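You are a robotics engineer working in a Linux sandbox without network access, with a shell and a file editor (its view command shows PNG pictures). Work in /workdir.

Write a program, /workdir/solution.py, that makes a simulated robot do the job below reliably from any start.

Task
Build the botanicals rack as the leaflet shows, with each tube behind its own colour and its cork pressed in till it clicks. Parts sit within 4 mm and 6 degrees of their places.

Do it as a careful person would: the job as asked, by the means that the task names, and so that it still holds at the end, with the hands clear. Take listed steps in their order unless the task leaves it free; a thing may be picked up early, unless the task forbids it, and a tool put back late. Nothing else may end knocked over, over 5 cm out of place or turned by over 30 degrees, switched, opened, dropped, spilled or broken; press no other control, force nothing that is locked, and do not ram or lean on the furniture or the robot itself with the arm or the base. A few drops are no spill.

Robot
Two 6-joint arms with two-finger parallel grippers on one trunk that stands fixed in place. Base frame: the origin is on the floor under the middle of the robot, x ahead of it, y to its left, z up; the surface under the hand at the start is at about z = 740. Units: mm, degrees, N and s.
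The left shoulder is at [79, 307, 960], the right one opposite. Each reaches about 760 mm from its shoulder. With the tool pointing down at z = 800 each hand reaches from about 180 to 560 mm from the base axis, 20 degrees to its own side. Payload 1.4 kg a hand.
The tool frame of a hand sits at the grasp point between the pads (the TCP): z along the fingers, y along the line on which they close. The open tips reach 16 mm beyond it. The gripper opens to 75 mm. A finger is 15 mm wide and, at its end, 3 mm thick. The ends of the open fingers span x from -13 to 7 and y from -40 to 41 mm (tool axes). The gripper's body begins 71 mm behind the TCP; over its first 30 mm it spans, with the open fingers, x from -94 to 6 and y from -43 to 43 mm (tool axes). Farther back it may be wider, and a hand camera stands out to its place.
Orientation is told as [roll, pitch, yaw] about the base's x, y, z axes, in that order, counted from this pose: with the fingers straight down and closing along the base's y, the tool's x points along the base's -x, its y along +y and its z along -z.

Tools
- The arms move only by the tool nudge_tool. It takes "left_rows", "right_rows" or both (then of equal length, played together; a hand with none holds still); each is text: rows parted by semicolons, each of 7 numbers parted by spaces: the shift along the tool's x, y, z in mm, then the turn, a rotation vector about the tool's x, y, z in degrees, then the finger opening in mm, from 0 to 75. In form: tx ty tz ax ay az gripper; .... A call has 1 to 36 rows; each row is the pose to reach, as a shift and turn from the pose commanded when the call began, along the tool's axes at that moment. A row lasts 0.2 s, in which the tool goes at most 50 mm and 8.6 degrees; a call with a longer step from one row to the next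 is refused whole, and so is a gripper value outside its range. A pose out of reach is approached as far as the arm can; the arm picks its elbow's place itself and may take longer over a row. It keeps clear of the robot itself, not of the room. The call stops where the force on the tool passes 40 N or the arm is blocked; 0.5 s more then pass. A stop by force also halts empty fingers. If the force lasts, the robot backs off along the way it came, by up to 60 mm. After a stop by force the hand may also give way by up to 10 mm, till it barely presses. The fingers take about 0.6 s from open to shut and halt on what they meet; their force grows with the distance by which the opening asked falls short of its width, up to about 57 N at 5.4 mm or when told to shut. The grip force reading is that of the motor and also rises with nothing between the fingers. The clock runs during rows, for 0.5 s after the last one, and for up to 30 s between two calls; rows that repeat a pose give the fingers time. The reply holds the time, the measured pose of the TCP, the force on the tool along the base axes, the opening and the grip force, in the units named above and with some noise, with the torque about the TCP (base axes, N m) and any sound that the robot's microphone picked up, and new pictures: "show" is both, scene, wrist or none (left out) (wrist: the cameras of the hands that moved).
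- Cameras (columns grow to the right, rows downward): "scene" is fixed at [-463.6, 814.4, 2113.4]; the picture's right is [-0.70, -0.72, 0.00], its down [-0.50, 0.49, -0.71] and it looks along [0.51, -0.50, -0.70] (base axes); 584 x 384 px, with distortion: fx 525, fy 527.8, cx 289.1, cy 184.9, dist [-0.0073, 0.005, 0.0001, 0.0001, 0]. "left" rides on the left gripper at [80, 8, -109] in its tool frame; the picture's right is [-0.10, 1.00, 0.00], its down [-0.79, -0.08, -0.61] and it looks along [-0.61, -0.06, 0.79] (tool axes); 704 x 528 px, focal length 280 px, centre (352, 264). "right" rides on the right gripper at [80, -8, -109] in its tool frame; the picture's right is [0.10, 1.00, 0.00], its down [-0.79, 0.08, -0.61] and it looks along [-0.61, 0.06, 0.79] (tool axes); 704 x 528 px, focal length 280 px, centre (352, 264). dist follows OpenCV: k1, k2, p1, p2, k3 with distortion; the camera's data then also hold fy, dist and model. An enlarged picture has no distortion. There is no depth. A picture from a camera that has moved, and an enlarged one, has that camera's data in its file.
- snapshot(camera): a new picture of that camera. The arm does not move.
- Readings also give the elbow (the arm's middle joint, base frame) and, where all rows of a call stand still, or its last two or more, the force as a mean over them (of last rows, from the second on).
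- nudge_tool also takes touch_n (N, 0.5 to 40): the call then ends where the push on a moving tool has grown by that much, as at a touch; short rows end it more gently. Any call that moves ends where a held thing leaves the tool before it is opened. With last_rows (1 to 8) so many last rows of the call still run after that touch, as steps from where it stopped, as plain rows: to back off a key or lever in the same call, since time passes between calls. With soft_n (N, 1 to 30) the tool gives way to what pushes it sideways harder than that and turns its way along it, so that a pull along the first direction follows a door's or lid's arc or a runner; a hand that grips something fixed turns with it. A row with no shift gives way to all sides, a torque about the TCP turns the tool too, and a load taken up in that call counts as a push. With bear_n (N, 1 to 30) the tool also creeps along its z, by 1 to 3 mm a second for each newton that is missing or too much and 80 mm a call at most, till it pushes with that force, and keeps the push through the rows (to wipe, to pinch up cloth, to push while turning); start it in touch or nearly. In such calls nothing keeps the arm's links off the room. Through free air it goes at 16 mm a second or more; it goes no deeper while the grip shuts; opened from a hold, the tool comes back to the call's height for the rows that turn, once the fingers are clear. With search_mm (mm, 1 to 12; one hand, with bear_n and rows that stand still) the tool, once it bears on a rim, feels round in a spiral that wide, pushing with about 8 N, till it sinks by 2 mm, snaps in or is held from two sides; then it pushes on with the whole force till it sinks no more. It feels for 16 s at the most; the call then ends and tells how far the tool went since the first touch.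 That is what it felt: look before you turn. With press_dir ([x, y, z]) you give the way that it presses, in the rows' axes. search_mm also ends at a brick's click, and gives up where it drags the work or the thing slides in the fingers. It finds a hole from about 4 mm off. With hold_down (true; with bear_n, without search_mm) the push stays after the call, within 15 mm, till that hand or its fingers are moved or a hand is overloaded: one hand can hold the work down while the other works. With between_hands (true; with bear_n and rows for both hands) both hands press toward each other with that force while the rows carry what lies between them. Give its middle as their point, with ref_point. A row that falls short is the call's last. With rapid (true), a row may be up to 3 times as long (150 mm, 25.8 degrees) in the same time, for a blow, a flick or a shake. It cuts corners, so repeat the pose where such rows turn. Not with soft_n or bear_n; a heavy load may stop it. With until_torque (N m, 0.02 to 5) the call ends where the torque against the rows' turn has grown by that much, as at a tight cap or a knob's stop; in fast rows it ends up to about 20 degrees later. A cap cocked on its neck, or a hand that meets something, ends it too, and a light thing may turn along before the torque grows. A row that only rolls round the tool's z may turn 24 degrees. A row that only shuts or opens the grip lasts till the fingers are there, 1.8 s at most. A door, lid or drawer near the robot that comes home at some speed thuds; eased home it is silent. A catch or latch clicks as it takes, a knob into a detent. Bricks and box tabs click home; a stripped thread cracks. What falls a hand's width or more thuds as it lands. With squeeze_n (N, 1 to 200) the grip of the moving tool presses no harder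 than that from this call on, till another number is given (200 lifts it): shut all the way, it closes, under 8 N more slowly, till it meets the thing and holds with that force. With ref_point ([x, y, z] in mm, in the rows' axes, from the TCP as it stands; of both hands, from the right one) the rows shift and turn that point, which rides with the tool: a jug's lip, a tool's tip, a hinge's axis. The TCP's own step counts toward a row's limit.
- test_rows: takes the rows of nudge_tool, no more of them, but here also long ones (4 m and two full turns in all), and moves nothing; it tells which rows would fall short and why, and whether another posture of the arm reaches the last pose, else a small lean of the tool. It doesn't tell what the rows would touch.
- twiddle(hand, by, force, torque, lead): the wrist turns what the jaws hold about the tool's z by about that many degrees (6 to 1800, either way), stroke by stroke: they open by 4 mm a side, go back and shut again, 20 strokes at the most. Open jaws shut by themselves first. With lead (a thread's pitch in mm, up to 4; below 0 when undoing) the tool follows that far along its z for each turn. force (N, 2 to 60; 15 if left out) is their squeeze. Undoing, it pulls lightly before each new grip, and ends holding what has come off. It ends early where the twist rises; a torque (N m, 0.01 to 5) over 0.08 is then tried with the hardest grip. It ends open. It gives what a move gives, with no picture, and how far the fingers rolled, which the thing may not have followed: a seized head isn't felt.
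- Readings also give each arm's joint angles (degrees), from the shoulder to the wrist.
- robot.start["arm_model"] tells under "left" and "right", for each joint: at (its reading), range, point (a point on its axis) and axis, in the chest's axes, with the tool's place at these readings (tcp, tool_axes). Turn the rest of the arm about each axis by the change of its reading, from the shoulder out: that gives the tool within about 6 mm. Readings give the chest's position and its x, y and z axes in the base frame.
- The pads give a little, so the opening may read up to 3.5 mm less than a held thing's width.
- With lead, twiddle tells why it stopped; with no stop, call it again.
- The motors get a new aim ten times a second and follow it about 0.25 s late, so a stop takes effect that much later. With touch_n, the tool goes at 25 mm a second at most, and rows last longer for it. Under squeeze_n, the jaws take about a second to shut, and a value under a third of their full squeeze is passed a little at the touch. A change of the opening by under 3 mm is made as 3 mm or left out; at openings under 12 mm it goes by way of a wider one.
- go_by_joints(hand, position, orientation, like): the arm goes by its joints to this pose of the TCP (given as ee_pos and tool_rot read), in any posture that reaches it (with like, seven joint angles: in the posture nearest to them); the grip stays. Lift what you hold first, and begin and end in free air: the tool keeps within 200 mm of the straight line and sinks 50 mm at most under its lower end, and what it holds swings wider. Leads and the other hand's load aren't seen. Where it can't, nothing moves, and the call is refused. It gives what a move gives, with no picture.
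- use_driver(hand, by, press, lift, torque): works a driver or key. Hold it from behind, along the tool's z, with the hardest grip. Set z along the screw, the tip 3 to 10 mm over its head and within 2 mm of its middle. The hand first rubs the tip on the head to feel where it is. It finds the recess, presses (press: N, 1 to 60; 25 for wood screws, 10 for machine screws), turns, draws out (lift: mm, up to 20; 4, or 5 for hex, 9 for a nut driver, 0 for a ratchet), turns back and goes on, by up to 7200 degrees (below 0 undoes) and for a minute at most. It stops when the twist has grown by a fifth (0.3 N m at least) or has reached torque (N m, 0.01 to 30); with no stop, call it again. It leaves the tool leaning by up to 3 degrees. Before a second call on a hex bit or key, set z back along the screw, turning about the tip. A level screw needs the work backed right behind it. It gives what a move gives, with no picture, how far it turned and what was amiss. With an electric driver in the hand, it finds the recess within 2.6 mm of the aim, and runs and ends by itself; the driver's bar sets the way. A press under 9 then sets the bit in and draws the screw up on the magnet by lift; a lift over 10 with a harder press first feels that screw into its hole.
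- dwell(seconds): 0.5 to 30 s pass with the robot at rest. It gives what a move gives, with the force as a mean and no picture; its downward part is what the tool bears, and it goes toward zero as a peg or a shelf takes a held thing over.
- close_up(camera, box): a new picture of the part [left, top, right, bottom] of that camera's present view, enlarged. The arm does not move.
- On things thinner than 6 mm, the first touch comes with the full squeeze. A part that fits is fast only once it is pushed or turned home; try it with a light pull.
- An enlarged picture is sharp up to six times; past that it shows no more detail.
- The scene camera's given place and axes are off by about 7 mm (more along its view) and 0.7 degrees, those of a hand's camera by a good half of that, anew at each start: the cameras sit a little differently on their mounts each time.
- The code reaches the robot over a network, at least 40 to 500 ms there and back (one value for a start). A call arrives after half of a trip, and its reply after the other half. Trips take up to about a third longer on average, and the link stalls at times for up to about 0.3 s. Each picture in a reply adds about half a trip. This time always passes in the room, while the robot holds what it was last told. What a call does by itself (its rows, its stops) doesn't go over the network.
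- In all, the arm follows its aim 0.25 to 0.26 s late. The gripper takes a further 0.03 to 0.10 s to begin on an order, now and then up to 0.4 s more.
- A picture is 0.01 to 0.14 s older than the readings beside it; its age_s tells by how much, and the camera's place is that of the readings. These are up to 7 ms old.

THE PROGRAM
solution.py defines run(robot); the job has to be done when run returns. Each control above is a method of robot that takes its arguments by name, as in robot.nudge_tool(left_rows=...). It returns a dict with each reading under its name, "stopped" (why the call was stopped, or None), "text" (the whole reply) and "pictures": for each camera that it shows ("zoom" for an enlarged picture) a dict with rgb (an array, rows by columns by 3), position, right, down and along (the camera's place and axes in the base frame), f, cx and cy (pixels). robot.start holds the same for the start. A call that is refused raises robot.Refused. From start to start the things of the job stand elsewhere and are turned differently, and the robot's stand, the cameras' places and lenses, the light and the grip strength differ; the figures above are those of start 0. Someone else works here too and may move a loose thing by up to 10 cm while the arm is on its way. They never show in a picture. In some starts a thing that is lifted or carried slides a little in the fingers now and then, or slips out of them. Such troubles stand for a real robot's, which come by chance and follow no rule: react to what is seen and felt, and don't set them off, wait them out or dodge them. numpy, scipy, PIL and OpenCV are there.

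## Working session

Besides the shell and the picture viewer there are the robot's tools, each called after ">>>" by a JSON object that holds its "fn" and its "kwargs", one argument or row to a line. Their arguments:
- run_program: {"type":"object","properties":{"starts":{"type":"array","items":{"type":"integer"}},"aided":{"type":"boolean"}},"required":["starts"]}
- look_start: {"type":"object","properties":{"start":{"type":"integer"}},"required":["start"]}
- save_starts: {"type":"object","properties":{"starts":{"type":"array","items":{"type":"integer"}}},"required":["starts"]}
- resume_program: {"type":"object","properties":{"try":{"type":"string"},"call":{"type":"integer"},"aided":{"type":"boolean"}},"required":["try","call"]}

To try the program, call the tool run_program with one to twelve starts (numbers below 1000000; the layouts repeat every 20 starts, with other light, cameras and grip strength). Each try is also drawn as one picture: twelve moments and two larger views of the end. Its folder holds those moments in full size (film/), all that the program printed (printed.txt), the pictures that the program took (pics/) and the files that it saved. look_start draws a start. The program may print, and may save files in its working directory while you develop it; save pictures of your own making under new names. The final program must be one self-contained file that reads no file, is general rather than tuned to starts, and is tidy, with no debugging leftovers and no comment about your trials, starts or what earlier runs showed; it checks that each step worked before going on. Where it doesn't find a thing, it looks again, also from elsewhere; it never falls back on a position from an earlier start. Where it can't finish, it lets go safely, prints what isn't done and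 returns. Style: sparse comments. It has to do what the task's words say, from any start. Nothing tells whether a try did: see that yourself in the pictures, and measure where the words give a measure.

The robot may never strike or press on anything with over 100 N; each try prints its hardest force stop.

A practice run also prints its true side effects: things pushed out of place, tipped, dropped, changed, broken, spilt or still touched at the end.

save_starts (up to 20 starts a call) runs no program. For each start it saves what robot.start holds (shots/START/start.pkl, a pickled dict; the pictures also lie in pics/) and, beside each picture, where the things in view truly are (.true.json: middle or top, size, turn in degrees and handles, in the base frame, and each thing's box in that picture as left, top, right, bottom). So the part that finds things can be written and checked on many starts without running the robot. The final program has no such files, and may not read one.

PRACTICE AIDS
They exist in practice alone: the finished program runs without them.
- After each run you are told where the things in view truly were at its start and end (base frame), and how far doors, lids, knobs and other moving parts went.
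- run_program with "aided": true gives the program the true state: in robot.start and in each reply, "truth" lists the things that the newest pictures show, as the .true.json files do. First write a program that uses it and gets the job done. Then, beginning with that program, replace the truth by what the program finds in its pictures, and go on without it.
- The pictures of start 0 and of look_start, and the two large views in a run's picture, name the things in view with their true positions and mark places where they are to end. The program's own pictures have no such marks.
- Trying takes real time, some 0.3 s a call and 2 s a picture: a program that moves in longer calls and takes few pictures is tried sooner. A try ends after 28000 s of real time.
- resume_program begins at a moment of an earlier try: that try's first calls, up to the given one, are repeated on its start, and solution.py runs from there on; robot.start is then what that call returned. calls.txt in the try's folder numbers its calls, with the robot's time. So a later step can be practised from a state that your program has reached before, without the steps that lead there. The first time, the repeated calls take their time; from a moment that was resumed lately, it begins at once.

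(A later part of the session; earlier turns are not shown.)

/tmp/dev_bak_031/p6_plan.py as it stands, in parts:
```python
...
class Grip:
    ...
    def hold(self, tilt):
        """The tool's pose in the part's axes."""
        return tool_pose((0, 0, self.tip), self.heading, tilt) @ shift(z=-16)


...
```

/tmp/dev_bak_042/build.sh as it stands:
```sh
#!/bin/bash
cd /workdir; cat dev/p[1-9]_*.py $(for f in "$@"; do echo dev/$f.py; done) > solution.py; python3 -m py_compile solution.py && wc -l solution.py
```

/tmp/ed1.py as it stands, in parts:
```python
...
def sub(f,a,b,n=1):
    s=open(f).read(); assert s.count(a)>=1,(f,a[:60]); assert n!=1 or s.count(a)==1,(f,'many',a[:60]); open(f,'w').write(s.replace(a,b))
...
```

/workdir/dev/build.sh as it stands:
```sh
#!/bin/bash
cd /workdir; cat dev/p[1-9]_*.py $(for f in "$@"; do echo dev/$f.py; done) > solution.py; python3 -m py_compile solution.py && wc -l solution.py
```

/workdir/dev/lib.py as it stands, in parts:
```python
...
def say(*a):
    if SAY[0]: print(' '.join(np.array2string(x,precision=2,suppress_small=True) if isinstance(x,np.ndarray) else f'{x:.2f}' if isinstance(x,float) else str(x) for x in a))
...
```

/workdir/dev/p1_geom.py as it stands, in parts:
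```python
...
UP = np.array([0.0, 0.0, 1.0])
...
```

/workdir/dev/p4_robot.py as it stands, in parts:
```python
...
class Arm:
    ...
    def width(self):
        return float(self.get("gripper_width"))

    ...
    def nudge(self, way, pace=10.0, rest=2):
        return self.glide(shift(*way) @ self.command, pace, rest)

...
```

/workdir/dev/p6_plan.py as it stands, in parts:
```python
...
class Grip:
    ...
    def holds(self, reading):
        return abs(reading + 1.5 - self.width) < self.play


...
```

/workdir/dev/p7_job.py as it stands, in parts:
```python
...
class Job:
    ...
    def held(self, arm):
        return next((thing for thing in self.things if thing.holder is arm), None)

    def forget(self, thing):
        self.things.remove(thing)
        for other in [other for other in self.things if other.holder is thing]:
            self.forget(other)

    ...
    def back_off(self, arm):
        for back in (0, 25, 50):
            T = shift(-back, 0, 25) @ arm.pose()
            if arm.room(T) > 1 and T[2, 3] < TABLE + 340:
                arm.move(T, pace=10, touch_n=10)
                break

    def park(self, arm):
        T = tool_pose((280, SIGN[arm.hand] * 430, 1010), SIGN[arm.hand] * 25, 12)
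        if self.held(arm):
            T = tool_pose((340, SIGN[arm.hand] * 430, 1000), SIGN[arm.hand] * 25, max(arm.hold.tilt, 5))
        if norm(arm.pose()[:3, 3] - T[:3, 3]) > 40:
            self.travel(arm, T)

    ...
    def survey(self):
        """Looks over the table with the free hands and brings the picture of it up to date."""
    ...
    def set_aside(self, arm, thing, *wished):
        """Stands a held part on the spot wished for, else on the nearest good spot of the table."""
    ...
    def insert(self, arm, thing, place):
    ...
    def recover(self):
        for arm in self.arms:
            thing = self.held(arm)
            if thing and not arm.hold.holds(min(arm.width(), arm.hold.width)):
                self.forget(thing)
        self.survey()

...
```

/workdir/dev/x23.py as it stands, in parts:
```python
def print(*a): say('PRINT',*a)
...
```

```bash
cd /workdir; sed -n 330,750p dev/p7_job.py
```

```text
        if kind is RAIL and arm.room(grasp(100)) > 2:
            self.travel(arm, grasp(100))
            self.see_standing(arm, thing)
        self.travel(arm, grasp(top + 30))
        self.see_standing(arm, thing)
        arm.settle(grasp(top + 12), 2, 1, 3)
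        if arm.move(grasp(6), pace=15, touch_n=15)["stopped"]:
            raise Trouble(f"the hand met something over the {thing.name}")
        self.see_closely(arm, thing)
        if arm.settle(grasp()) > 3.5:
            raise Trouble(f"the hand does not get to the {thing.name}")
        arm.grip(0)
        miss = apply(inv(grasp()), arm.pose()[:3, 3])
        say('grasp miss', miss, arm.width())  #D
        if not grip.holds(arm.width()):
            arm.grip(opening)
            arm.nudge((top + 30) * UP)
            self.forget(thing)
            raise Trouble(f"the fingers missed the {thing.name}")
        holder, source = thing.holder, thing.pose()
        arm.hold, arm.views = grip.at(grip.tool @ shift(miss[0], 0, miss[2])), []
        thing.put(arm.pose() @ inv(arm.hold.tool), arm)
        self.tries_left = 0 if kind.righted else 2
        arm.shoulder(grip.weight, thing.pose()[:3, 3])
        arm.nudge(40 * UP)
        if not grip.holds(arm.width()):
            if arm.width() > 3:
                self.touch_down(arm, thing.pose()[:3, 3], 40)
            self.let_go(arm, thing, holder, source, grip.slack)
            self.forget(thing)
            raise Trouble(f"the {thing.name} has slipped")
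        if wary and not kind.righted:
            view = arm.look_closely(apply(thing.pose(), kind.corners))
            fit = fit_held([view], kind, arm.hold)
            say('  lifted', fit.good, fit.count, dstep(arm.hold.tool @ fit.T))  #D
            keep('held', view, kname(kind), arm.pose() @ fit.T, self.base.pose(), arm.hold.tool)  #D
            if -(arm.hold.tool @ fit.T)[2, 3] > min(11, top / 2):
                say('TROUBLE regrip', thing.name)  #D
                self.touch_down(arm, thing.pose()[:3, 3], 40)
                self.let_go(arm, thing, holder, source, grip.slack)
                self.pick(arm, thing, grip, False)

    def let_go(self, arm, thing, holder, T, slack):
        """Relaxes the arm, opens the hand and lifts it clear of the part, which stays at T."""
        arm.push(-0.5 * UP, thing.pose()[:3, 3])
        arm.shoulder(-arm.hold.weight, thing.pose()[:3, 3])
        arm.grip(arm.hold.width + slack)
        say('OPEN', thing.name, dstep(inv(upright(thing.pose())) @ thing.pose())[:2], thing.pose()[:3, 3] - T[:3, 3])  #D
        thing.put(T, holder)
        arm.nudge((thing.kind.height - arm.hold.tips[2] + 35) * UP, 10)

    def touch_down(self, arm, point, most):
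        """Lowers the hand till it bears on something under the point; False if nothing is there."""
        return not all(arm.descend(shift(z=-2.5), point) for _ in range(int(most / 2.5) + 3))

    def put_down(self, arm, thing, stance):
        self.use(arm)
        self.travel(arm, shift(z=35) @ stance @ inv(thing.local))
        self.see_held(arm, thing, arm.look_closely(apply(thing.pose(), thing.kind.corners)))
        arm.settle(shift(z=10) @ stance @ inv(thing.local), 2, 0.6)
        if not self.touch_down(arm, stance[:3, 3], 25):
            raise Trouble(f"nothing is under the {thing.name}")
        self.let_go(arm, thing, None, upright(thing.pose(), TABLE), arm.hold.slack)
        if thing.kind in GRIPS:
            self.see_standing(arm, thing)
        else:
            self.survey()

    def stance_for(self, arm, thing, T, rise, slack=RELEASE):
        return best_stance(arm, thing.kind, T, arm.hold.at(inv(thing.local)), slack, solids_of(self.things, thing), rise)

    def set_aside(self, arm, thing, *wished):
        """Stands a held part on the spot wished for, else on the nearest good spot of the table."""
        spots = sorted(free_spots(thing.kind, self.ground, solids_of(self.things, thing)),
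                       key=lambda T: norm(T[:2, 3] - thing.pose()[:2, 3]))
        for least, spot in [*itertools.product([0], wished), *itertools.product((15, 10, 3), spots)]:
            worth, stance = self.stance_for(arm, thing, spot, 55, arm.hold.slack)
            if worth > least:
                return self.put_down(arm, thing, stance)
        raise Trouble(f"no room to put the {thing.name} down")

    def line_up(self, arm, thing, holder, seat, depth):
        """Brings a held part to just over its opening; gives the pose that it is to reach."""
        rails = [rail for rail in self.all(RAIL) if rail.place and holder is self.base]

        def goal():
            T = holder.pose() @ seat
            for rail in rails:
                x, y, z = apply(inv(T) @ rail.pose(), [seat[0, 3], 0, 12])
                T = T @ frame(exp_rot([-y / z, x / z, 0]))
            return T

        def over(height):
            return goal() @ shift(z=depth + height) @ inv(thing.local)

        if thing.kind is RAIL:
            across = goal()[:3, 1] * np.sign(goal()[0, 1])
            self.travel(arm, shift(*(-60 * across)) @ over(25))
            self.see_rack([arm.look()])
        self.travel(arm, over(36))
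        for height, then in ((36, 20), (20, 9), (9, None)):
            views = [arm.look()]
            if thing.kind is RAIL:
                self.see_rack(views, spread(0.2, 1))
            else:
                self.see_rack(views)
                mouth = apply(goal(), box_corners((-20, 20), (-25, 25), [depth]))
                views.append(arm.look_closely(np.vstack([mouth, apply(thing.pose(), thing.kind.corners)])))
                self.see_rack(views)
            for rail in rails:
                self.see_mounted(views, rail, ON_SIDES)
            if holder is not self.base:
                self.see_mounted(views, holder, IN_HOLE)
            self.see_held(arm, thing, views[-1])
            say('  at', height, dstep(inv(goal()) @ thing.pose()))  #D
            if then:
                arm.settle(over(then), 2, 0.6, 2)
                self.check_grip(arm)
        return goal()

    def feel(self, arm, thing, goal, foot, aims, pivot):
        """Slides the foot of a part that rests on a rim to each aim in turn; True once it sinks.

        The part swings about a point that lies by pivot above the foot."""
        def at():
            return apply(inv(goal) @ thing.pose(), foot) - foot

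        def slide(to, force):
            R = exp_rot(cross(to - start, UP) / pivot) @ turn
            T = goal @ frame(R, to + foot - R @ foot) @ inv(thing.local)
            return not arm.push(goal[:3, :3] @ force, apply(thing.pose(), foot), T)["stopped"]

        start, turn = at(), (inv(goal) @ thing.pose())[:3, :3]
        down = np.clip(210 / norm(arm.levers(apply(thing.pose(), foot))[3:, 2]), 1.3, 2.7)
        for aim in aims:
            force = np.zeros(2)
            for attempt in range(int(norm(aim - at()[:2]) / 1.5) + 4):
                if attempt and norm(aim - at()[:2]) < 0.6:
                    break
                to = at() + np.r_[capped(aim - at()[:2], 1.5), 0]
                if not slide(to, np.r_[force, -down]):
                    return False
                say('   feel', np.array(aim, float), np.r_[force, down], at())  #D
                if at()[2] < start[2] - 1.9:
                    return slide(np.r_[to[:2] + capped((at() - to)[:2], 1.5), at()[2] - 1], np.zeros(3))
                force = capped(force + 0.3 * (to - at())[:2], 5 if thing.kind is SIDE else 3)
        return False

    def lower(self, arm, thing, goal, entries, aims):
        """Lets a held part down till it bears in its seat; entries are the heights of the rims on its way."""
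        feet = np.array([[-SLOT_X, 0, 0], [SLOT_X, 0, 0]] if thing.kind is RAIL else [[0, 0, 0]])
        aim, at = np.zeros(2), apply(inv(goal), thing.pose()[:3, 3])
        for _ in range(60):
            off, lead = inv(goal) @ thing.pose(), goal[:3, :3].T @ arm.lead()
            say('   creep', at, lead, dstep(off)[:3])  #D
            most = 3.5 if at[2] < entries[0] - 2 else 6
            sideways = np.clip(0.7 * (aim - at[:2]), np.minimum(-most - lead[:2], 0), np.maximum(most - lead[:2], 0))
            stride = 3.0 if any(-7 < at[2] - level < 11 for level in entries + [0]) else 8.0
            turn = exp_rot(-0.4 * log_rot(off[:3, :3]) * (entries[-1] + 12 < at[2] < entries[0] - 3))
            step = goal @ frame(turn, at + np.r_[sideways, -stride]) @ shift(*-at) @ inv(goal)
            free = arm.descend(step, thing.pose()[:3, 3])
            at, heights = apply(inv(goal), thing.pose()[:3, 3]), apply(inv(goal) @ thing.pose(), feet)[:, 2]
            if at[2] < -12:
                break
            if free:
                continue
            if heights.max() < entries[-1] / 2:
                return
            keep('blocked', arm.look_closely(apply(thing.pose(), thing.kind.corners)), kname(thing.kind), thing.pose(), self.base.pose(), arm.hold.tool)  #D
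            depth = entries[0] - heights.max()
            if depth < -8 or not self.feel(arm, thing, goal, feet[heights.argmax()], aims,
                                           depth - 6 if depth > 40 else np.inf):
                break
            at = apply(inv(goal), thing.pose()[:3, 3])
            aim = at[:2]
            say('CAUGHT', thing.name, at)  #D
        arm.push(np.zeros(3), thing.pose()[:3, 3])
        arm.nudge((entries[0] - at[2] + 15) * UP)
        raise Trouble(f"the {thing.name} does not go in")

    def press(self, arm, T, point):
        """Pushes down on the point, harder and harder, till a click is heard; the hand keeps over its pose T."""
        height, force = arm.pose()[2, 3], np.zeros(2)
        for down in range(6, 35, 2):
            drift = (arm.pose() - T)[:3, 3]
            if self.link.clicked or height - arm.pose()[2, 3] > 9 or norm(drift[:2]) > 8:
                break
            force = capped(force - 0.15 * drift[:2], 2.5)
            if arm.push(np.r_[force, -down], point, shift(z=drift[2]) @ T)["stopped"]:
                break
            say('   press', down, force, (arm.pose() - T)[:2, 3], height - arm.pose()[2, 3], self.link.clicked)  #D

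    def press_home(self, cork):
        """Presses a cork that has not clicked with the shut fingertips."""
        solids = solids_of(self.things, cork)
        _, arm, grip = best_carry(self.arms, CORK, cork.pose(), placing(CORK, [cork.pose()], 60, solids), solids)
        if arm is None:
            raise Trouble("the cork is out of reach")
        stance = best_stance(arm, CORK, cork.pose(), grip, RELEASE, solids, 60)[1]
        tool = inv(cork.pose()) @ stance @ shift(z=CORK.height - grip.tips[2]) @ grip.tool
        self.use(arm)
        arm.opening = grip.width + RELEASE
        self.travel(arm, shift(z=35) @ cork.pose() @ tool)
        views = [arm.look(), arm.look_closely(apply(cork.holder.pose(), TUBE.corners))]
        self.see_rack(views)
        self.see_mounted(views, cork.holder, IN_HOLE)
        top = apply(cork.pose(), [0, 0, CORK.height])
        arm.grip(0)
        arm.settle(shift(z=10) @ cork.pose() @ tool)
        self.link.clicked = False
        if not self.touch_down(arm, top, 18):
            arm.nudge(45 * UP)
            self.forget(cork)
            raise Trouble("the cork is not on its tube")
        self.press(arm, cork.pose() @ tool, top)
        for _ in range(2):
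            arm.push(np.zeros(3), top)
        arm.nudge(30 * UP)
        self.unpressed.remove(cork)
        if not self.link.clicked:
            self.silent.append(cork.holder.name)

    def insert(self, arm, thing, place):
        holder = self.named(place.holder)
        stance = self.stance_for(arm, thing, self.goal_of(place), place.entries[0] + 40)[1]
        if stance is None or not self.tries_left:
            return self.set_aside(arm, thing)
        self.tries_left -= 1
        self.use(arm)
        seat, entries = inv(holder.pose()) @ stance, place.entries
        if thing.kind is SIDE:
            goal = self.line_up(arm, thing, holder, seat @ shift(z=3) @ CORNER_FIRST, entries[0])
            self.lower(arm, thing, goal, [entries[0], entries[0] - 4], ALONG_SLOT)
            goal = holder.pose() @ seat
            arm.push(-UP, thing.pose()[:3, 3], frame(goal[:3, :3], thing.pose()[:3, 3]) @ inv(thing.local))
        else:
            goal = self.line_up(arm, thing, holder, seat, entries[0])
        self.link.clicked = False
        if thing.kind is CORK:
            self.lower(arm, thing, goal @ shift(z=2), [entries[0] - 2], -ZIGZAG)
            self.press(arm, goal @ inv(thing.local), thing.pose()[:3, 3])
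        else:
            self.lower(arm, thing, goal, entries, ZIGZAG)
            arm.push(-4 * UP, goal[:3, 3], shift(z=(thing.pose() - goal)[2, 3]) @ goal @ inv(thing.local))
        self.let_go(arm, thing, holder, self.goal_of(place), RELEASE)
        thing.place = place
        if thing.kind is CORK and self.link.clicked:
            return
        if thing.kind is CORK:
            self.unpressed.append(thing)
        views = [arm.look(), arm.look_closely(apply(thing.pose(), thing.kind.corners))]
        self.see_rack(views)
        self.check_seated(views, thing)

    # ---- the order of work

    def relay(self, options, least):
        """Moves one of the (part, placing) options to a spot where it is worth more than least, if there is one."""
        best = None
        for thing, put in options:
            kind, solids = thing.kind, solids_of(self.things, thing)
            spots = sorted(free_spots(kind, self.ground, solids),
                           key=lambda T: max(norm(T[:3, 3] - arm.chain.points[0]) for arm in self.arms))
            for spot in spots[::len(spots) // 300 + 1] if kind in FALLEN else spots[:150 if kind.period else 8]:
                onward = best_carry(self.arms, kind, spot, put, solids)[0]
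                if onward > least:
                    worth, arm, grip = best_carry(self.arms, kind, thing.pose(), placing(kind, [spot], 60, solids), solids)
                    if worth > least:
                        least, best = min(worth, onward), (thing, arm, grip, spot)
        if best:
            thing, arm, grip, spot = best
            say('RELAY', thing.name, arm.hand, grip.heading, grip.tilt, least, spot[:2, 3], yaw_of(spot))  #D
            self.pick(arm, thing, grip)
            self.set_aside(arm, thing, spot)
        return bool(best)

    def draw_out(self, thing):
        """Lays a part that leans on something on the bare table; False if it is out of reach."""
        T, solids = upright(thing.pose() @ shift(z=thing.kind.height / 2), TABLE), solids_of(self.things, thing)
        kind = posed(thing.kind, inv(T) @ thing.pose())
        worth, arm, grip = best_carry(self.arms, kind, T, lambda arm, grip: 18, solids, grips=loose_grips(kind))
        if arm is None:
            return False
        say('DRAW', thing.name, kname(thing.kind), arm.hand, grip.tips, grip.heading, grip.tilt, grip.width, worth)  #D
        thing.kind, thing.local = kind, T
        self.pick(arm, thing, grip)
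        self.set_aside(arm, thing)
        return True

    def shove(self, thing):
        """Pushes a part that the fingers cannot get round into the open; False if there is no way to."""
        plan = best_shove(self.arms, thing, self.things, self.ground)
        if plan:
            arm, tool, way = plan
            say('DRAG', thing.name, kname(thing.kind), arm.hand, tool[:3, 3], way)  #D
            self.use(arm)
            arm.opening = 0.0
            self.travel(arm, shift(z=60) @ tool)
            arm.settle(shift(z=30) @ tool, 2, 1, 3)
            if not arm.move(tool, pace=15, touch_n=12)["stopped"]:
                arm.move(shift(*way) @ tool, pace=5, touch_n=12)
                arm.nudge(-6 * unit(way))
            arm.nudge(60 * UP)
            self.forget(thing)
            self.survey()
        return bool(plan)

    def stand_up(self, thing):
        """Turns a fallen part back by a quarter turn, or lays it where that can be done; False if out of reach."""
        kind, solids = thing.kind, solids_of(self.things, thing)
        spots = free_spots(kind.righted, self.ground, solids)
        put = placing(kind.righted, spots[::len(spots) // 200 + 1], 60, solids, kind.rest)
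        failed = [way for was, *way in self.failed if was is kind]
        worth, arm, grip = best_carry(self.arms, kind, thing.pose(), put, solids, failed)
        if worth < 8 and self.relay([(thing, put)], worth + 4):
            return True
        if arm is None:
            return False
        say('RIGHT', thing.name, FALLEN.index(kind), arm.hand, grip.heading, grip.tilt, worth)  #D
        self.failed.append((kind, arm, grip))
        self.pick(arm, thing, grip)
        thing.kind, thing.local = kind.righted, thing.local @ kind.rest
        arm.hold = arm.hold.at(inv(kind.rest) @ arm.hold.tool)
        self.set_aside(arm, thing)
        return True

    def advance(self):
        """Takes one step toward filling one of the next places."""
        places = self.next_places()
        for arm in self.arms:
            thing = self.held(arm)
            if thing:
                fitting = [place for place in places if place.name == thing.name]
                if not fitting:
                    return self.set_aside(arm, thing)
                return self.insert(arm, thing, max(fitting, key=lambda place: self.stance_for(
                    arm, thing, self.goal_of(place), place.entries[0] + 40)[0]))
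        if self.unpressed:
            return self.press_home(self.unpressed[0])
        loose = [thing for thing in self.things if not thing.place and any(thing.name == p.name for p in places)]
        leaning = [thing for thing in loose if not thing.holder and lean_of(thing.pose()) > 8]
        lying = [thing for thing in loose if thing.kind.righted and thing not in leaning]
        if any(map(self.draw_out, leaning)) or any(map(self.stand_up, lying)):
            return
        loose = [thing for thing in loose if thing not in leaning + lying]
        if not loose:
            if any(map(self.shove, leaning + lying)):
                return
            raise Trouble(f"no {places[0].name} was found within reach")
        source, fallback = np.mean([thing.pose() for thing in loose], 0), None
        for place in sorted(places, key=lambda place: -norm((self.goal_of(place) - source)[:3, 3])):
            failed = [way for was, *way in self.failed if was is place]
            options, ways = [], []
            for thing in [thing for thing in loose if thing.name == place.name]:
                solids = solids_of(self.things, thing)
                put = placing(place.kind, [self.goal_of(place)], place.entries[0] + 40, solids)
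                options.append((thing, put))
                ways.append((*best_carry(self.arms, thing.kind, thing.pose(), put, solids, failed), thing))
            if not ways:
                continue
            worth, arm, grip, thing = max(ways, key=lambda way: way[0])
            fallback = fallback or (place, options, worth, arm, grip, thing)
            if worth > 12:
                break
        else:
            place, options, worth, arm, grip, thing = fallback
            if self.relay(options, worth + 4):
                return
            if arm is None:
                raise Trouble(f"the {place.name} is out of reach")
        say('PLAN', thing.name, arm.hand, grip.tilt, worth)  #D
        self.failed.append((place, arm, grip))
        self.pick(arm, thing, grip)
        self.insert(arm, thing, place)

    def recover(self):
        for arm in self.arms:
            thing = self.held(arm)
            if thing and not arm.hold.holds(min(arm.width(), arm.hold.width)):
                self.forget(thing)
        self.survey()

    def build(self):
        """Works through the leaflet; after a trouble it looks over the table again."""
        idle, unsure, fewest = 0, True, len(PLACES)
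        while (self.open_places() or self.unpressed) and idle < 22:
            ck(self, unsure)  #D
            try:
                if unsure:
                    self.recover()
                    unsure = False
                else:
                    self.advance()
            except Trouble as trouble:
                print("Trouble:", trouble)
                say('TROUBLE', trouble)  #D
                unsure = True
            self.unpressed = [cork for cork in self.unpressed if cork.place and cork in self.things]
            idle = 0 if len(self.open_places()) < fewest else idle + 1
            fewest = min(fewest, len(self.open_places()))

    def finish(self):
        """Puts down what the hands hold, takes them clear and tells what is left undone."""
        for arm, attempt in itertools.product(self.arms, range(3)):
            try:
                if self.held(arm):
                    self.set_aside(arm, self.held(arm))
                self.park(arm)
            except Trouble as trouble:
                print("Trouble:", trouble)
                arm.nudge(25 * UP)
        if self.open_places():
            print("Not in place:", ", ".join(place.name for place in self.open_places()))
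        for name in self.silent + [cork.holder.name for cork in self.unpressed]:
            print(f"The cork of the {name} tube did not click.")


def run(robot):
    job = Job(robot)
    job.build()
    job.finish()
```

```bash
cd /workdir; cat dev/p4_robot.py; cat dev/dbg.py; cat dev/sum.sh
```

```text
# ------------------------------------------------------------- the arms

class Trouble(Exception):
    """A step did not work."""


class Calibration:
    """Where the arms truly are against their readings, learned from things on the table.

    Per arm: joint offsets, joint gains, a step of the whole arm, a shift of the tool.
    The last three states are the base's x, y and yaw, which tie both arms together."""
    SIGMA = np.r_[0.8, 1.2, 1.2, 2.5, 2.5, 2.5, [0.3] * 6, 0.4, 0.8, 0.2, 7, 7, 7, 2, 2, 3]
    USUAL = np.array([0, 20, 90, 60, 90, 0])
    PIVOT = shift(400, 0, TABLE)
    WOBBLE = np.linalg.inv(spread(0.22, 0.9))

    def __init__(self, start):
        self.chains = {hand: Chain(start, hand) for hand in HANDS}
        self.span = {"left": slice(0, 21), "right": slice(21, 42)}
        self.reset()

    def reset(self):
        self.x = np.zeros(45)
        self.P = np.diag(np.r_[self.SIGMA, self.SIGMA, 300, 300, 300] ** 2)

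    def errors(self, hand, x=None):
        x = (self.x if x is None else x)[self.span[hand]]
        whole = self.PIVOT @ step_frame(np.r_[x[12:15] * DEG, x[15:18]]) @ inv(self.PIVOT)
        return x[:6] - x[6:12] * self.USUAL / 30, 1 + x[6:12] / 30, whole, shift(*x[18:])

    def actual(self, hand, q, x=None):
        """The tool's true pose at these joint readings."""
        offsets, gains, whole, tip = self.errors(hand, x)
        return whole @ self.chains[hand].forward(q * gains + offsets)[0] @ tip

    def angles(self, hand, T):
        """The joint readings at which the tool truly is at T."""
        offsets, gains, whole, tip = self.errors(hand)
        return (self.chains[hand].solve(inv(whole) @ T @ inv(tip)) - offsets) / gains

    def set_base(self, T):
        self.x[42:] = T[0, 3], T[1, 3], yaw_of(T)

    def learn(self, view, fit):
        """Takes in a sighting of the base; False if it does not agree with the earlier ones."""
        held = inv(view.cam @ inv(view.mount)) @ fit.T

        def miss(x):
            return frame_step(inv(standing(*x[42:])) @ self.actual(view.hand, view.q, x) @ held)

        carry = adjoint(inv(held))
        noise = carry @ self.WOBBLE @ carry.T + 4 * np.linalg.inv(fit.info + spread(30, 100))
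        x = self.x
        for _ in range(2):
            error = miss(x)
            H = np.zeros((6, 45))
            for i in np.r_[self.span[view.hand], 42:45]:
                H[:, i] = (miss(x + 0.01 * np.eye(45)[i]) - error) / 0.01
            error = error + H @ (self.x - x)
            weight = np.linalg.inv(H @ self.P @ H.T + noise)
            gain = self.P @ H.T @ weight
            x = self.x - gain @ error
        if error @ weight @ error > 60:
            return False
        self.x, self.P = x, self.P - gain @ H @ self.P
        self.P = (self.P + self.P.T) / 2
        return True


def camera_pose(picture):
    axes = np.array([picture["right"], picture["down"], picture["along"]], float).T
    return frame(orthonormal(axes), picture["position"])


class Link:
    """The robot's controls and its latest readings."""

    def __init__(self, robot):
        self.robot, self.reply, self.clicked = robot, robot.start, False

    def call(self, name, **arguments):
        try:
            reply = getattr(self.robot, name)(**arguments)
        except self.robot.Refused as refusal:
            raise Trouble(f"the robot refused {name}: {refusal}")
        if "left_ee_pos" in reply:
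            self.reply = reply
        self.clicked |= bool(re.search(r"heard:.*(snap|click)", reply["text"]))
        return reply


class Arm:
    """One arm with its camera. Poses given to it and told by it are true ones."""
    PLAY = 0.11
    DRAG = np.array([0.1, 0.2, 0.12, 0.19, 0.23, 0.17])
    SPRINGS = np.array([80, 80, 80, 10, 10, 10]) * 1000 * DEG
    FLEX = np.array([0.07, 0.07, 0.07, 0.11, 0.11, 0.11])

    def __init__(self, link, calibration, hand):
        self.link, self.calibration, self.hand = link, calibration, hand
        self.chain = calibration.chains[hand]
        self.command = self.reading = self.told()
        self.q = self.chain.solve(self.reading)
        self.opening, self.slack, self.hold, self.views = 75.0, 0.0, None, []
        self.mount = self.nominal = inv(self.reading) @ camera_pose(link.reply["pictures"][hand])

    def get(self, name):
        return np.array(self.link.reply[f"{self.hand}_{name}"], float)

    def told(self):
        R = Rotation.from_euler("xyz", self.get("tool_rot"), degrees=True).as_matrix()
        return frame(R @ DOWNWARD, self.get("ee_pos"))

    def note(self, reading):
        """Takes in a reading. The arm bends under load, and follows its first motor only beyond that joint's play."""
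        q = self.chain.solve(reading)
        q -= self.FLEX * (self.chain.solve(self.command) - q)
        self.slack = np.clip(self.q[0] - q[0], -self.PLAY, self.PLAY)
        q[0] += self.slack
        self.reading, self.q = reading, q

    def pose(self):
        return self.calibration.actual(self.hand, self.q)

    def width(self):
        return float(self.get("gripper_width"))

    def room(self, T):
        return self.chain.room(self.calibration.angles(self.hand, T))

    def stretch(self):
        """By how many degrees each joint is commanded beyond where it is."""
        return self.chain.solve(self.command) - self.chain.solve(self.reading)

    def levers(self, point):
        """Each joint's torque for a unit force at the point."""
        _, points, axes = self.chain.forward(self.q)
        return np.cross(axes, point - points)

    def lead(self):
        """How far the command lies beyond the tool."""
        return self.command[:3, 3] - self.reading[:3, 3]

    def play(self, commands, **options):
        rows = [frame_step(inv(self.command) @ T) for T in commands]
        text = "; ".join(" ".join(f"{value:.4f}" for value in (*row[3:], *row[:3] / DEG, self.opening))
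                         for row in rows)
        reply = self.link.call("nudge_tool", **{f"{self.hand}_rows": text}, **options)
        self.command = self.told() if reply["stopped"] else commands[-1]
        self.note(self.told())
        return reply

    def glide(self, B, pace, rest=2, **options):
        """Moves the command to B on a straight line, smoothly, so that the soft arm does not swing."""
        A = self.command
        step = frame_step(inv(A) @ B)
        length = max(norm(step[3:]) / pace, norm(step[:3]) / DEG / min(6.5, pace / 3))
        speed = np.convolve(np.ones(max(int(np.ceil(length)), 2)), np.ones(3))
        commands = [between(A, B, t) for t in np.cumsum(speed) / speed.sum()] + [B] * rest
        for first in range(0, len(commands), 36):
            reply = self.play(commands[first:first + 36], **options)
            if reply["stopped"]:
                break
        return reply

    def move(self, T, pace=30.0, **options):
        """Goes to T through free air, allowing for the joints' friction and play."""
        q = self.calibration.angles(self.hand, T)
        way = np.clip((q - self.q) / 0.15, -1, 1)
        q[0] += way[0] * self.PLAY - (1 - abs(way[0])) * self.slack
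        reply = self.glide(self.chain.forward(q + way * self.DRAG)[0], pace, **options)
        if not reply["stopped"]:
            sag = self.stretch() - way * self.DRAG
            sag -= 0.75 * np.clip(sag, -0.45, 0.45)
            self.command = self.chain.forward(self.chain.solve(self.command) - sag)[0]
            self.note(self.reading)
        return reply

    def nudge(self, way, pace=10.0, rest=2):
        return self.glide(shift(*way) @ self.command, pace, rest)

    def push(self, force, point, T=None):
        """Bears with this force at the point, from where it is or from the pose T near by."""
        q = self.chain.solve(self.reading) + self.levers(point) @ force / self.SPRINGS
        if T is not None:
            q += self.calibration.angles(self.hand, T) - self.q
        q = np.clip(q, self.chain.range[:, 0] + 1, self.chain.range[:, 1] - 1)
        return self.glide(self.chain.forward(q)[0], 8)

    def shoulder(self, weight, point):
        """Takes over a weight from what it rests on, or hands it back."""
        self.push(weight * UP, point)
        self.command = self.reading

    def descend(self, step, point):
        """Shifts the command by a step that goes down; False once the point bears on something.

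        A hand that stays behind is pressed straight down, since a further shift would also push it sideways."""
        height = self.pose()[2, 3]
        stopped = self.glide(step @ self.command, 10, 1)["stopped"]
        while not stopped and self.lead()[2] < -3.5 and height - self.pose()[2, 3] < 1.2:
            if self.lead()[2] < -6.5:
                return False
            give = self.levers(point)[:, 2] / self.SPRINGS
            give *= 2.5 / (give @ self.levers(self.reading[:3, 3])[:, 2] * DEG)
            stopped = self.glide(self.chain.forward(self.chain.solve(self.command) - give)[0], 10, 1)["stopped"]
            say('   lean', self.lead(), height - self.pose()[2, 3])  #D
        return not stopped

    def grip(self, opening):
        self.opening = float(opening)
        return self.play([self.command] * 3)

    def settle(self, T, within=1.0, turned=0.7, tries=6):
        """Goes to T and trims the place until the readings agree; tells how far off it stays."""
        self.move(T, 10)
        for attempt in range(tries + 1):
            miss = T[:3, 3] - self.pose()[:3, 3]
            square = norm(frame_step(inv(self.pose()) @ T)[:3]) < turned * DEG
            say('   settle', miss, norm(frame_step(inv(self.pose()) @ T)[:3]) / DEG)  #D
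            if attempt == tries or (square and norm(miss) < within + 0.2 * attempt):
                return norm(miss)
            if square:
                self.nudge((0.7 if attempt < 2 else 0.45) * miss)
            else:
                self.move(T, 10)

    def place_view(self, view):
        view.set_mount(self.mount)
        view.cam = self.calibration.actual(self.hand, view.q) @ self.mount
        return view

    def view_of(self, picture):
        self.note(camera_pose(picture) @ inv(self.nominal))
        return self.place_view(View(picture, self.hand, self.q, self.reading, self.width()))

    def look(self):
        return self.view_of(self.link.call("snapshot", camera=self.hand)["pictures"][self.hand])

    def look_closely(self, points, border=14):
        """An enlarged picture of the part of the view that holds these points."""
        X = apply(inv(self.pose() @ self.mount), points)
        uv = np.clip(X[:, :2] / np.maximum(X[:, 2:], 20) * 280 + [352, 264], 0, [704, 528])
        half = np.clip(((uv.max(0) - uv.min(0)) / 2 + border) @ np.diag([1, 4 / 3]), 80, 352).max()
        half = np.array([4, 3]) * int(half / 4)
        middle = np.int32(np.clip((uv.max(0) + uv.min(0)) / 2, half, [704, 528] - half))
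        box = [int(v) for v in np.r_[middle - half, middle + half]]
        return self.view_of(self.link.call("close_up", camera=self.hand, box=box)["pictures"]["zoom"])


# ---- dev logging
import pickle as _pk, time as _tm
LOG=[]; _out=open('log.txt','w')
def dstep(T): x=frame_step(T); return np.r_[x[:3]/DEG,x[3:]]
def say(*a):
    _out.write(' '.join('['+' '.join('%.1f'%v for v in x.ravel())+']' if isinstance(x,np.ndarray) else f'{x:.2f}' if isinstance(x,float) else str(x) for x in a)+'\n'); _out.flush()
_keepf=open('views.pkl','wb')
def keep(tag,v,*more):
    say('  @%d %s'%(len(LOG),tag)); LOG.append(1)
    _pk.dump((tag,v.hand,cv2.imencode('.png',v.rgb.astype('u1'))[1],v.f,v.centre+.5,v.q,v.tool,v.width,v.cam,v.mount)+more,_keepf); _keepf.flush()
_job=[None]; _slip={}; _ji=Job.__init__
def _jinit(self,robot): _ji(self,robot); _job[0]=self
Job.__init__=_jinit
_seen={}; _call=Link.call; _n=[0]
def _logged(self,name,**k):
    r=_call(self,name,**k); _n[0]+=1
    for t in r.get('truth') or []:
        c=np.array(t['centre'],float); old=_seen.setdefault(t['name'],[])
        if not any(abs(c-o).max()<1.5 for o in old): old.append(c); say('   TRUE',t['name'],c,t.get('yaw'),t.get('foot_top_z'))
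    if _job[0] and r.get('truth') and 'left_ee_pos' in r:
        for a in _job[0].arms:
            th=_job[0].held(a)
            if not th: _slip.pop(a.hand,None); continue
            T=a.calibration.actual(a.hand,a.chain.solve(a.told()))@th.local; mid=apply(T,[0,0,th.kind.height/2])
            d=min((np.array(t['centre'])-mid for t in r['truth']),key=norm); d=T[:3,:3].T@d; key=T[:3,:3]@d
            now=apply(th.local,d+[0,0,th.kind.height/2])
            if a.hand not in _slip or norm(now-_slip[a.hand])>3.5:
                say('   SLIP' if a.hand in _slip else '   GRIPPED',th.name,d,'z',mid[2],'w',r[a.hand+'_gripper_width']); _slip[a.hand]=now
    if name in('snapshot','close_up'):
        say(' #%d'%_n[0],name,np.array(r[k['camera']+'_ee_pos']) if 'left_ee_pos' in r and k['camera']!='scene' else ''); return r
    h='left' if 'left_rows' in k or k.get('hand')=='left' else 'right'
    o={a:b for a,b in k.items() if 'rows' not in a or a=='last_rows'}; rows=k.get(h+'_rows','').split(';')
    extra=[l for l in r['text'].split('\n') if l and not any(l.startswith(p) for p in('time','left','right','chest'))]
    say(' #%d'%_n[0],h[0],len(rows),'['+' '.join('%.1f'%float(v) for v in rows[-1].split())+']',o or '','->',np.array(r[h+'_ee_pos']),'F',np.array(r[h+'_contact_force']),'w',r[h+'_gripper_width'],r['stopped'] or '',' | '.join(extra)[:300])
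    return r
Link.call=_logged
_K={k.name:k for k in(BASE,RAIL,BLOCK,SIDE,CORK,TUBE,PESTLE,LEAFLET,PLATFORM)}|{'f%d'%i:k for i,k in enumerate(FALLEN)}
def kname(k): return next((n for n in _K if _K[n] is k),"posed")
def _state(o,job):
    def enc(v):
        if isinstance(v,Kind): return ('K',kname(v)) if kname(v)!='posed' else ('R',[kname(v.righted),v.rest])
        if isinstance(v,Grip): return ('G',[v.tool,v.width,v.slack,v.weight])
        if isinstance(v,Place): return ('P',PLACES.index(v))
        if isinstance(v,Thing): return ('T',job.things.index(v)) if v in job.things else None
        if isinstance(v,Arm): return ('A',job.arms.index(v))
        if isinstance(v,list): return [enc(x) for x in v]
        if isinstance(v,tuple): return ('L',[enc(x) for x in v])
        return v
    return {k:enc(v) for k,v in o.__dict__.items() if k not in('link','calibration','chain','chains','arms','things','views') and not callable(v)}
def ck(job,tag=''):
    st={k:v for k,v in _start[0].items() if k!='pictures'}; st['pictures']={c:{k:v for k,v in p.items() if k!='rgb'} for c,p in _start[0]['pictures'].items()}
    _pk.dump((st,job.link.reply|{'pictures':None},_state(job,job),_state(job.calibration,job),[_state(a,job) for a in job.arms],[_state(t,job) for t in job.things],_n[0]),open('ck%d.pkl'%_n[0],'wb')); say('CK',_n[0],tag,'t',job.link.reply['time'],'cpu',_tm.process_time())
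_start=[None]; _li=Link.__init__
def _init(self,robot):
    if _start[0] is None: _start[0]=robot.start
    _li(self,robot)
Link.__init__=_init
def restore(robot,path):
    st,reply,J,C,A,T,n=_pk.load(open(path,'rb')); now=robot.start; _n[0]=n
    class R: start=st
    job=Job(R); job.link.robot=robot; job.link.reply=now if 'left_ee_pos' in now else reply
    job.things=[Thing(BASE,np.eye(4)) for _ in T]
    def dec(v):
        if isinstance(v,list): return [dec(x) for x in v]
        if isinstance(v,tuple) and v[0]=='G': return Grip(*v[1])
        if isinstance(v,tuple) and v[0]=='R': return posed(_K[v[1][0]],v[1][1])
        if isinstance(v,tuple) and v[0]=='L': return tuple(dec(v[1]))
        if isinstance(v,tuple) and len(v)==2 and isinstance(v[0],str): return _K[v[1]] if v[0]=='K' else PLACES[v[1]] if v[0]=='P' else job.things[v[1]] if v[0]=='T' else job.arms[v[1]]
        return v
    for o,d in [(job,J),(job.calibration,C),*zip(job.arms,A),*zip(job.things,T)]: o.__dict__.update({k:dec(v) for k,v in d.items()})
    job.failed=[f for f in job.failed if isinstance(f[2],Grip)]
    for a in job.arms:
        if isinstance(a.hold,np.ndarray): a.hold=GRIPS[job.held(a).kind][0].at(a.hold) if job.held(a) else None; job.tries_left=2
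    return job

_run=run
def run(robot):
    try: _run(robot)
    except Exception:
        import traceback; say(traceback.format_exc()); print('CRASH',traceback.format_exc()[-300:])
#!/bin/bash
for d in /workdir/runs/$1_*; do echo "${d##*_start}: blk $(grep -c 'blocked' $d/log.txt) home $(grep -c 'press 6 ' $d/log.txt) | $(grep 'TROUBLE\|Traceback' $d/log.txt | sed 's/TROUBLE //; s/the //' | uniq -c | sed 's/^ *1 //; s/^ *//' | head -${2:-5} | tr '\n' ';' | cut -c1-220)"; done
```

```bash
cd /workdir; cat /tmp/ed1.py; cat > /tmp/e110.py <<'EOF'
import sys; sys.path.insert(0,'/tmp')
from ed1 import *
f='/workdir/dev/p7_job.py'
sub(f,'''    def recover(self):
        for arm in self.arms:
            thing = self.held(arm)
            if thing and not arm.hold.holds(min(arm.width(), arm.hold.width)):
                self.forget(thing)
        self.survey()
''','''    def forget_lost(self):
        for arm in self.arms:
            thing = self.held(arm)
            if thing and not arm.hold.holds(min(arm.width(), arm.hold.width)):
                self.forget(thing)
''')
sub(f,'''                    self.recover()
''','''                    self.forget_lost()
                    self.survey()
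''')
sub(f,'''            except Trouble as trouble:
                print("Trouble:", trouble)
                say('TROUBLE', trouble)  #D
''','''            except Exception as trouble:
                print("Trouble:", trouble)
                say('TROUBLE', trouble, '' if isinstance(trouble, Trouble) else __import__('traceback').format_exc())  #D
''')
sub(f,'''            try:
                if self.held(arm):
                    self.set_aside(arm, self.held(arm))
                self.park(arm)
            except Trouble as trouble:
                print("Trouble:", trouble)
                arm.nudge(25 * UP)
''','''            try:
                self.forget_lost()
                if self.held(arm):
                    self.set_aside(arm, self.held(arm))
                self.park(arm)
            except Exception as trouble:
                print("Trouble:", trouble)
                self.back_off(arm)
''')
EOF
python3 /tmp/e110.py; grep -n "recover" dev/p*.py dev/x2[1-3].py dev/lib.py; dev/build.sh dbg
```

```text
import re
def sub(f,a,b,n=1):
    s=open(f).read(); assert s.count(a)>=1,(f,a[:60]); assert n!=1 or s.count(a)==1,(f,'many',a[:60]); open(f,'w').write(s.replace(a,b))
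def between(f,a,b,new):
    s=open(f).read(); i=s.index(a); j=s.index(b,i) if b else len(s); open(f,'w').write(s[:i]+new+s[j:])
2292 solution.py
```

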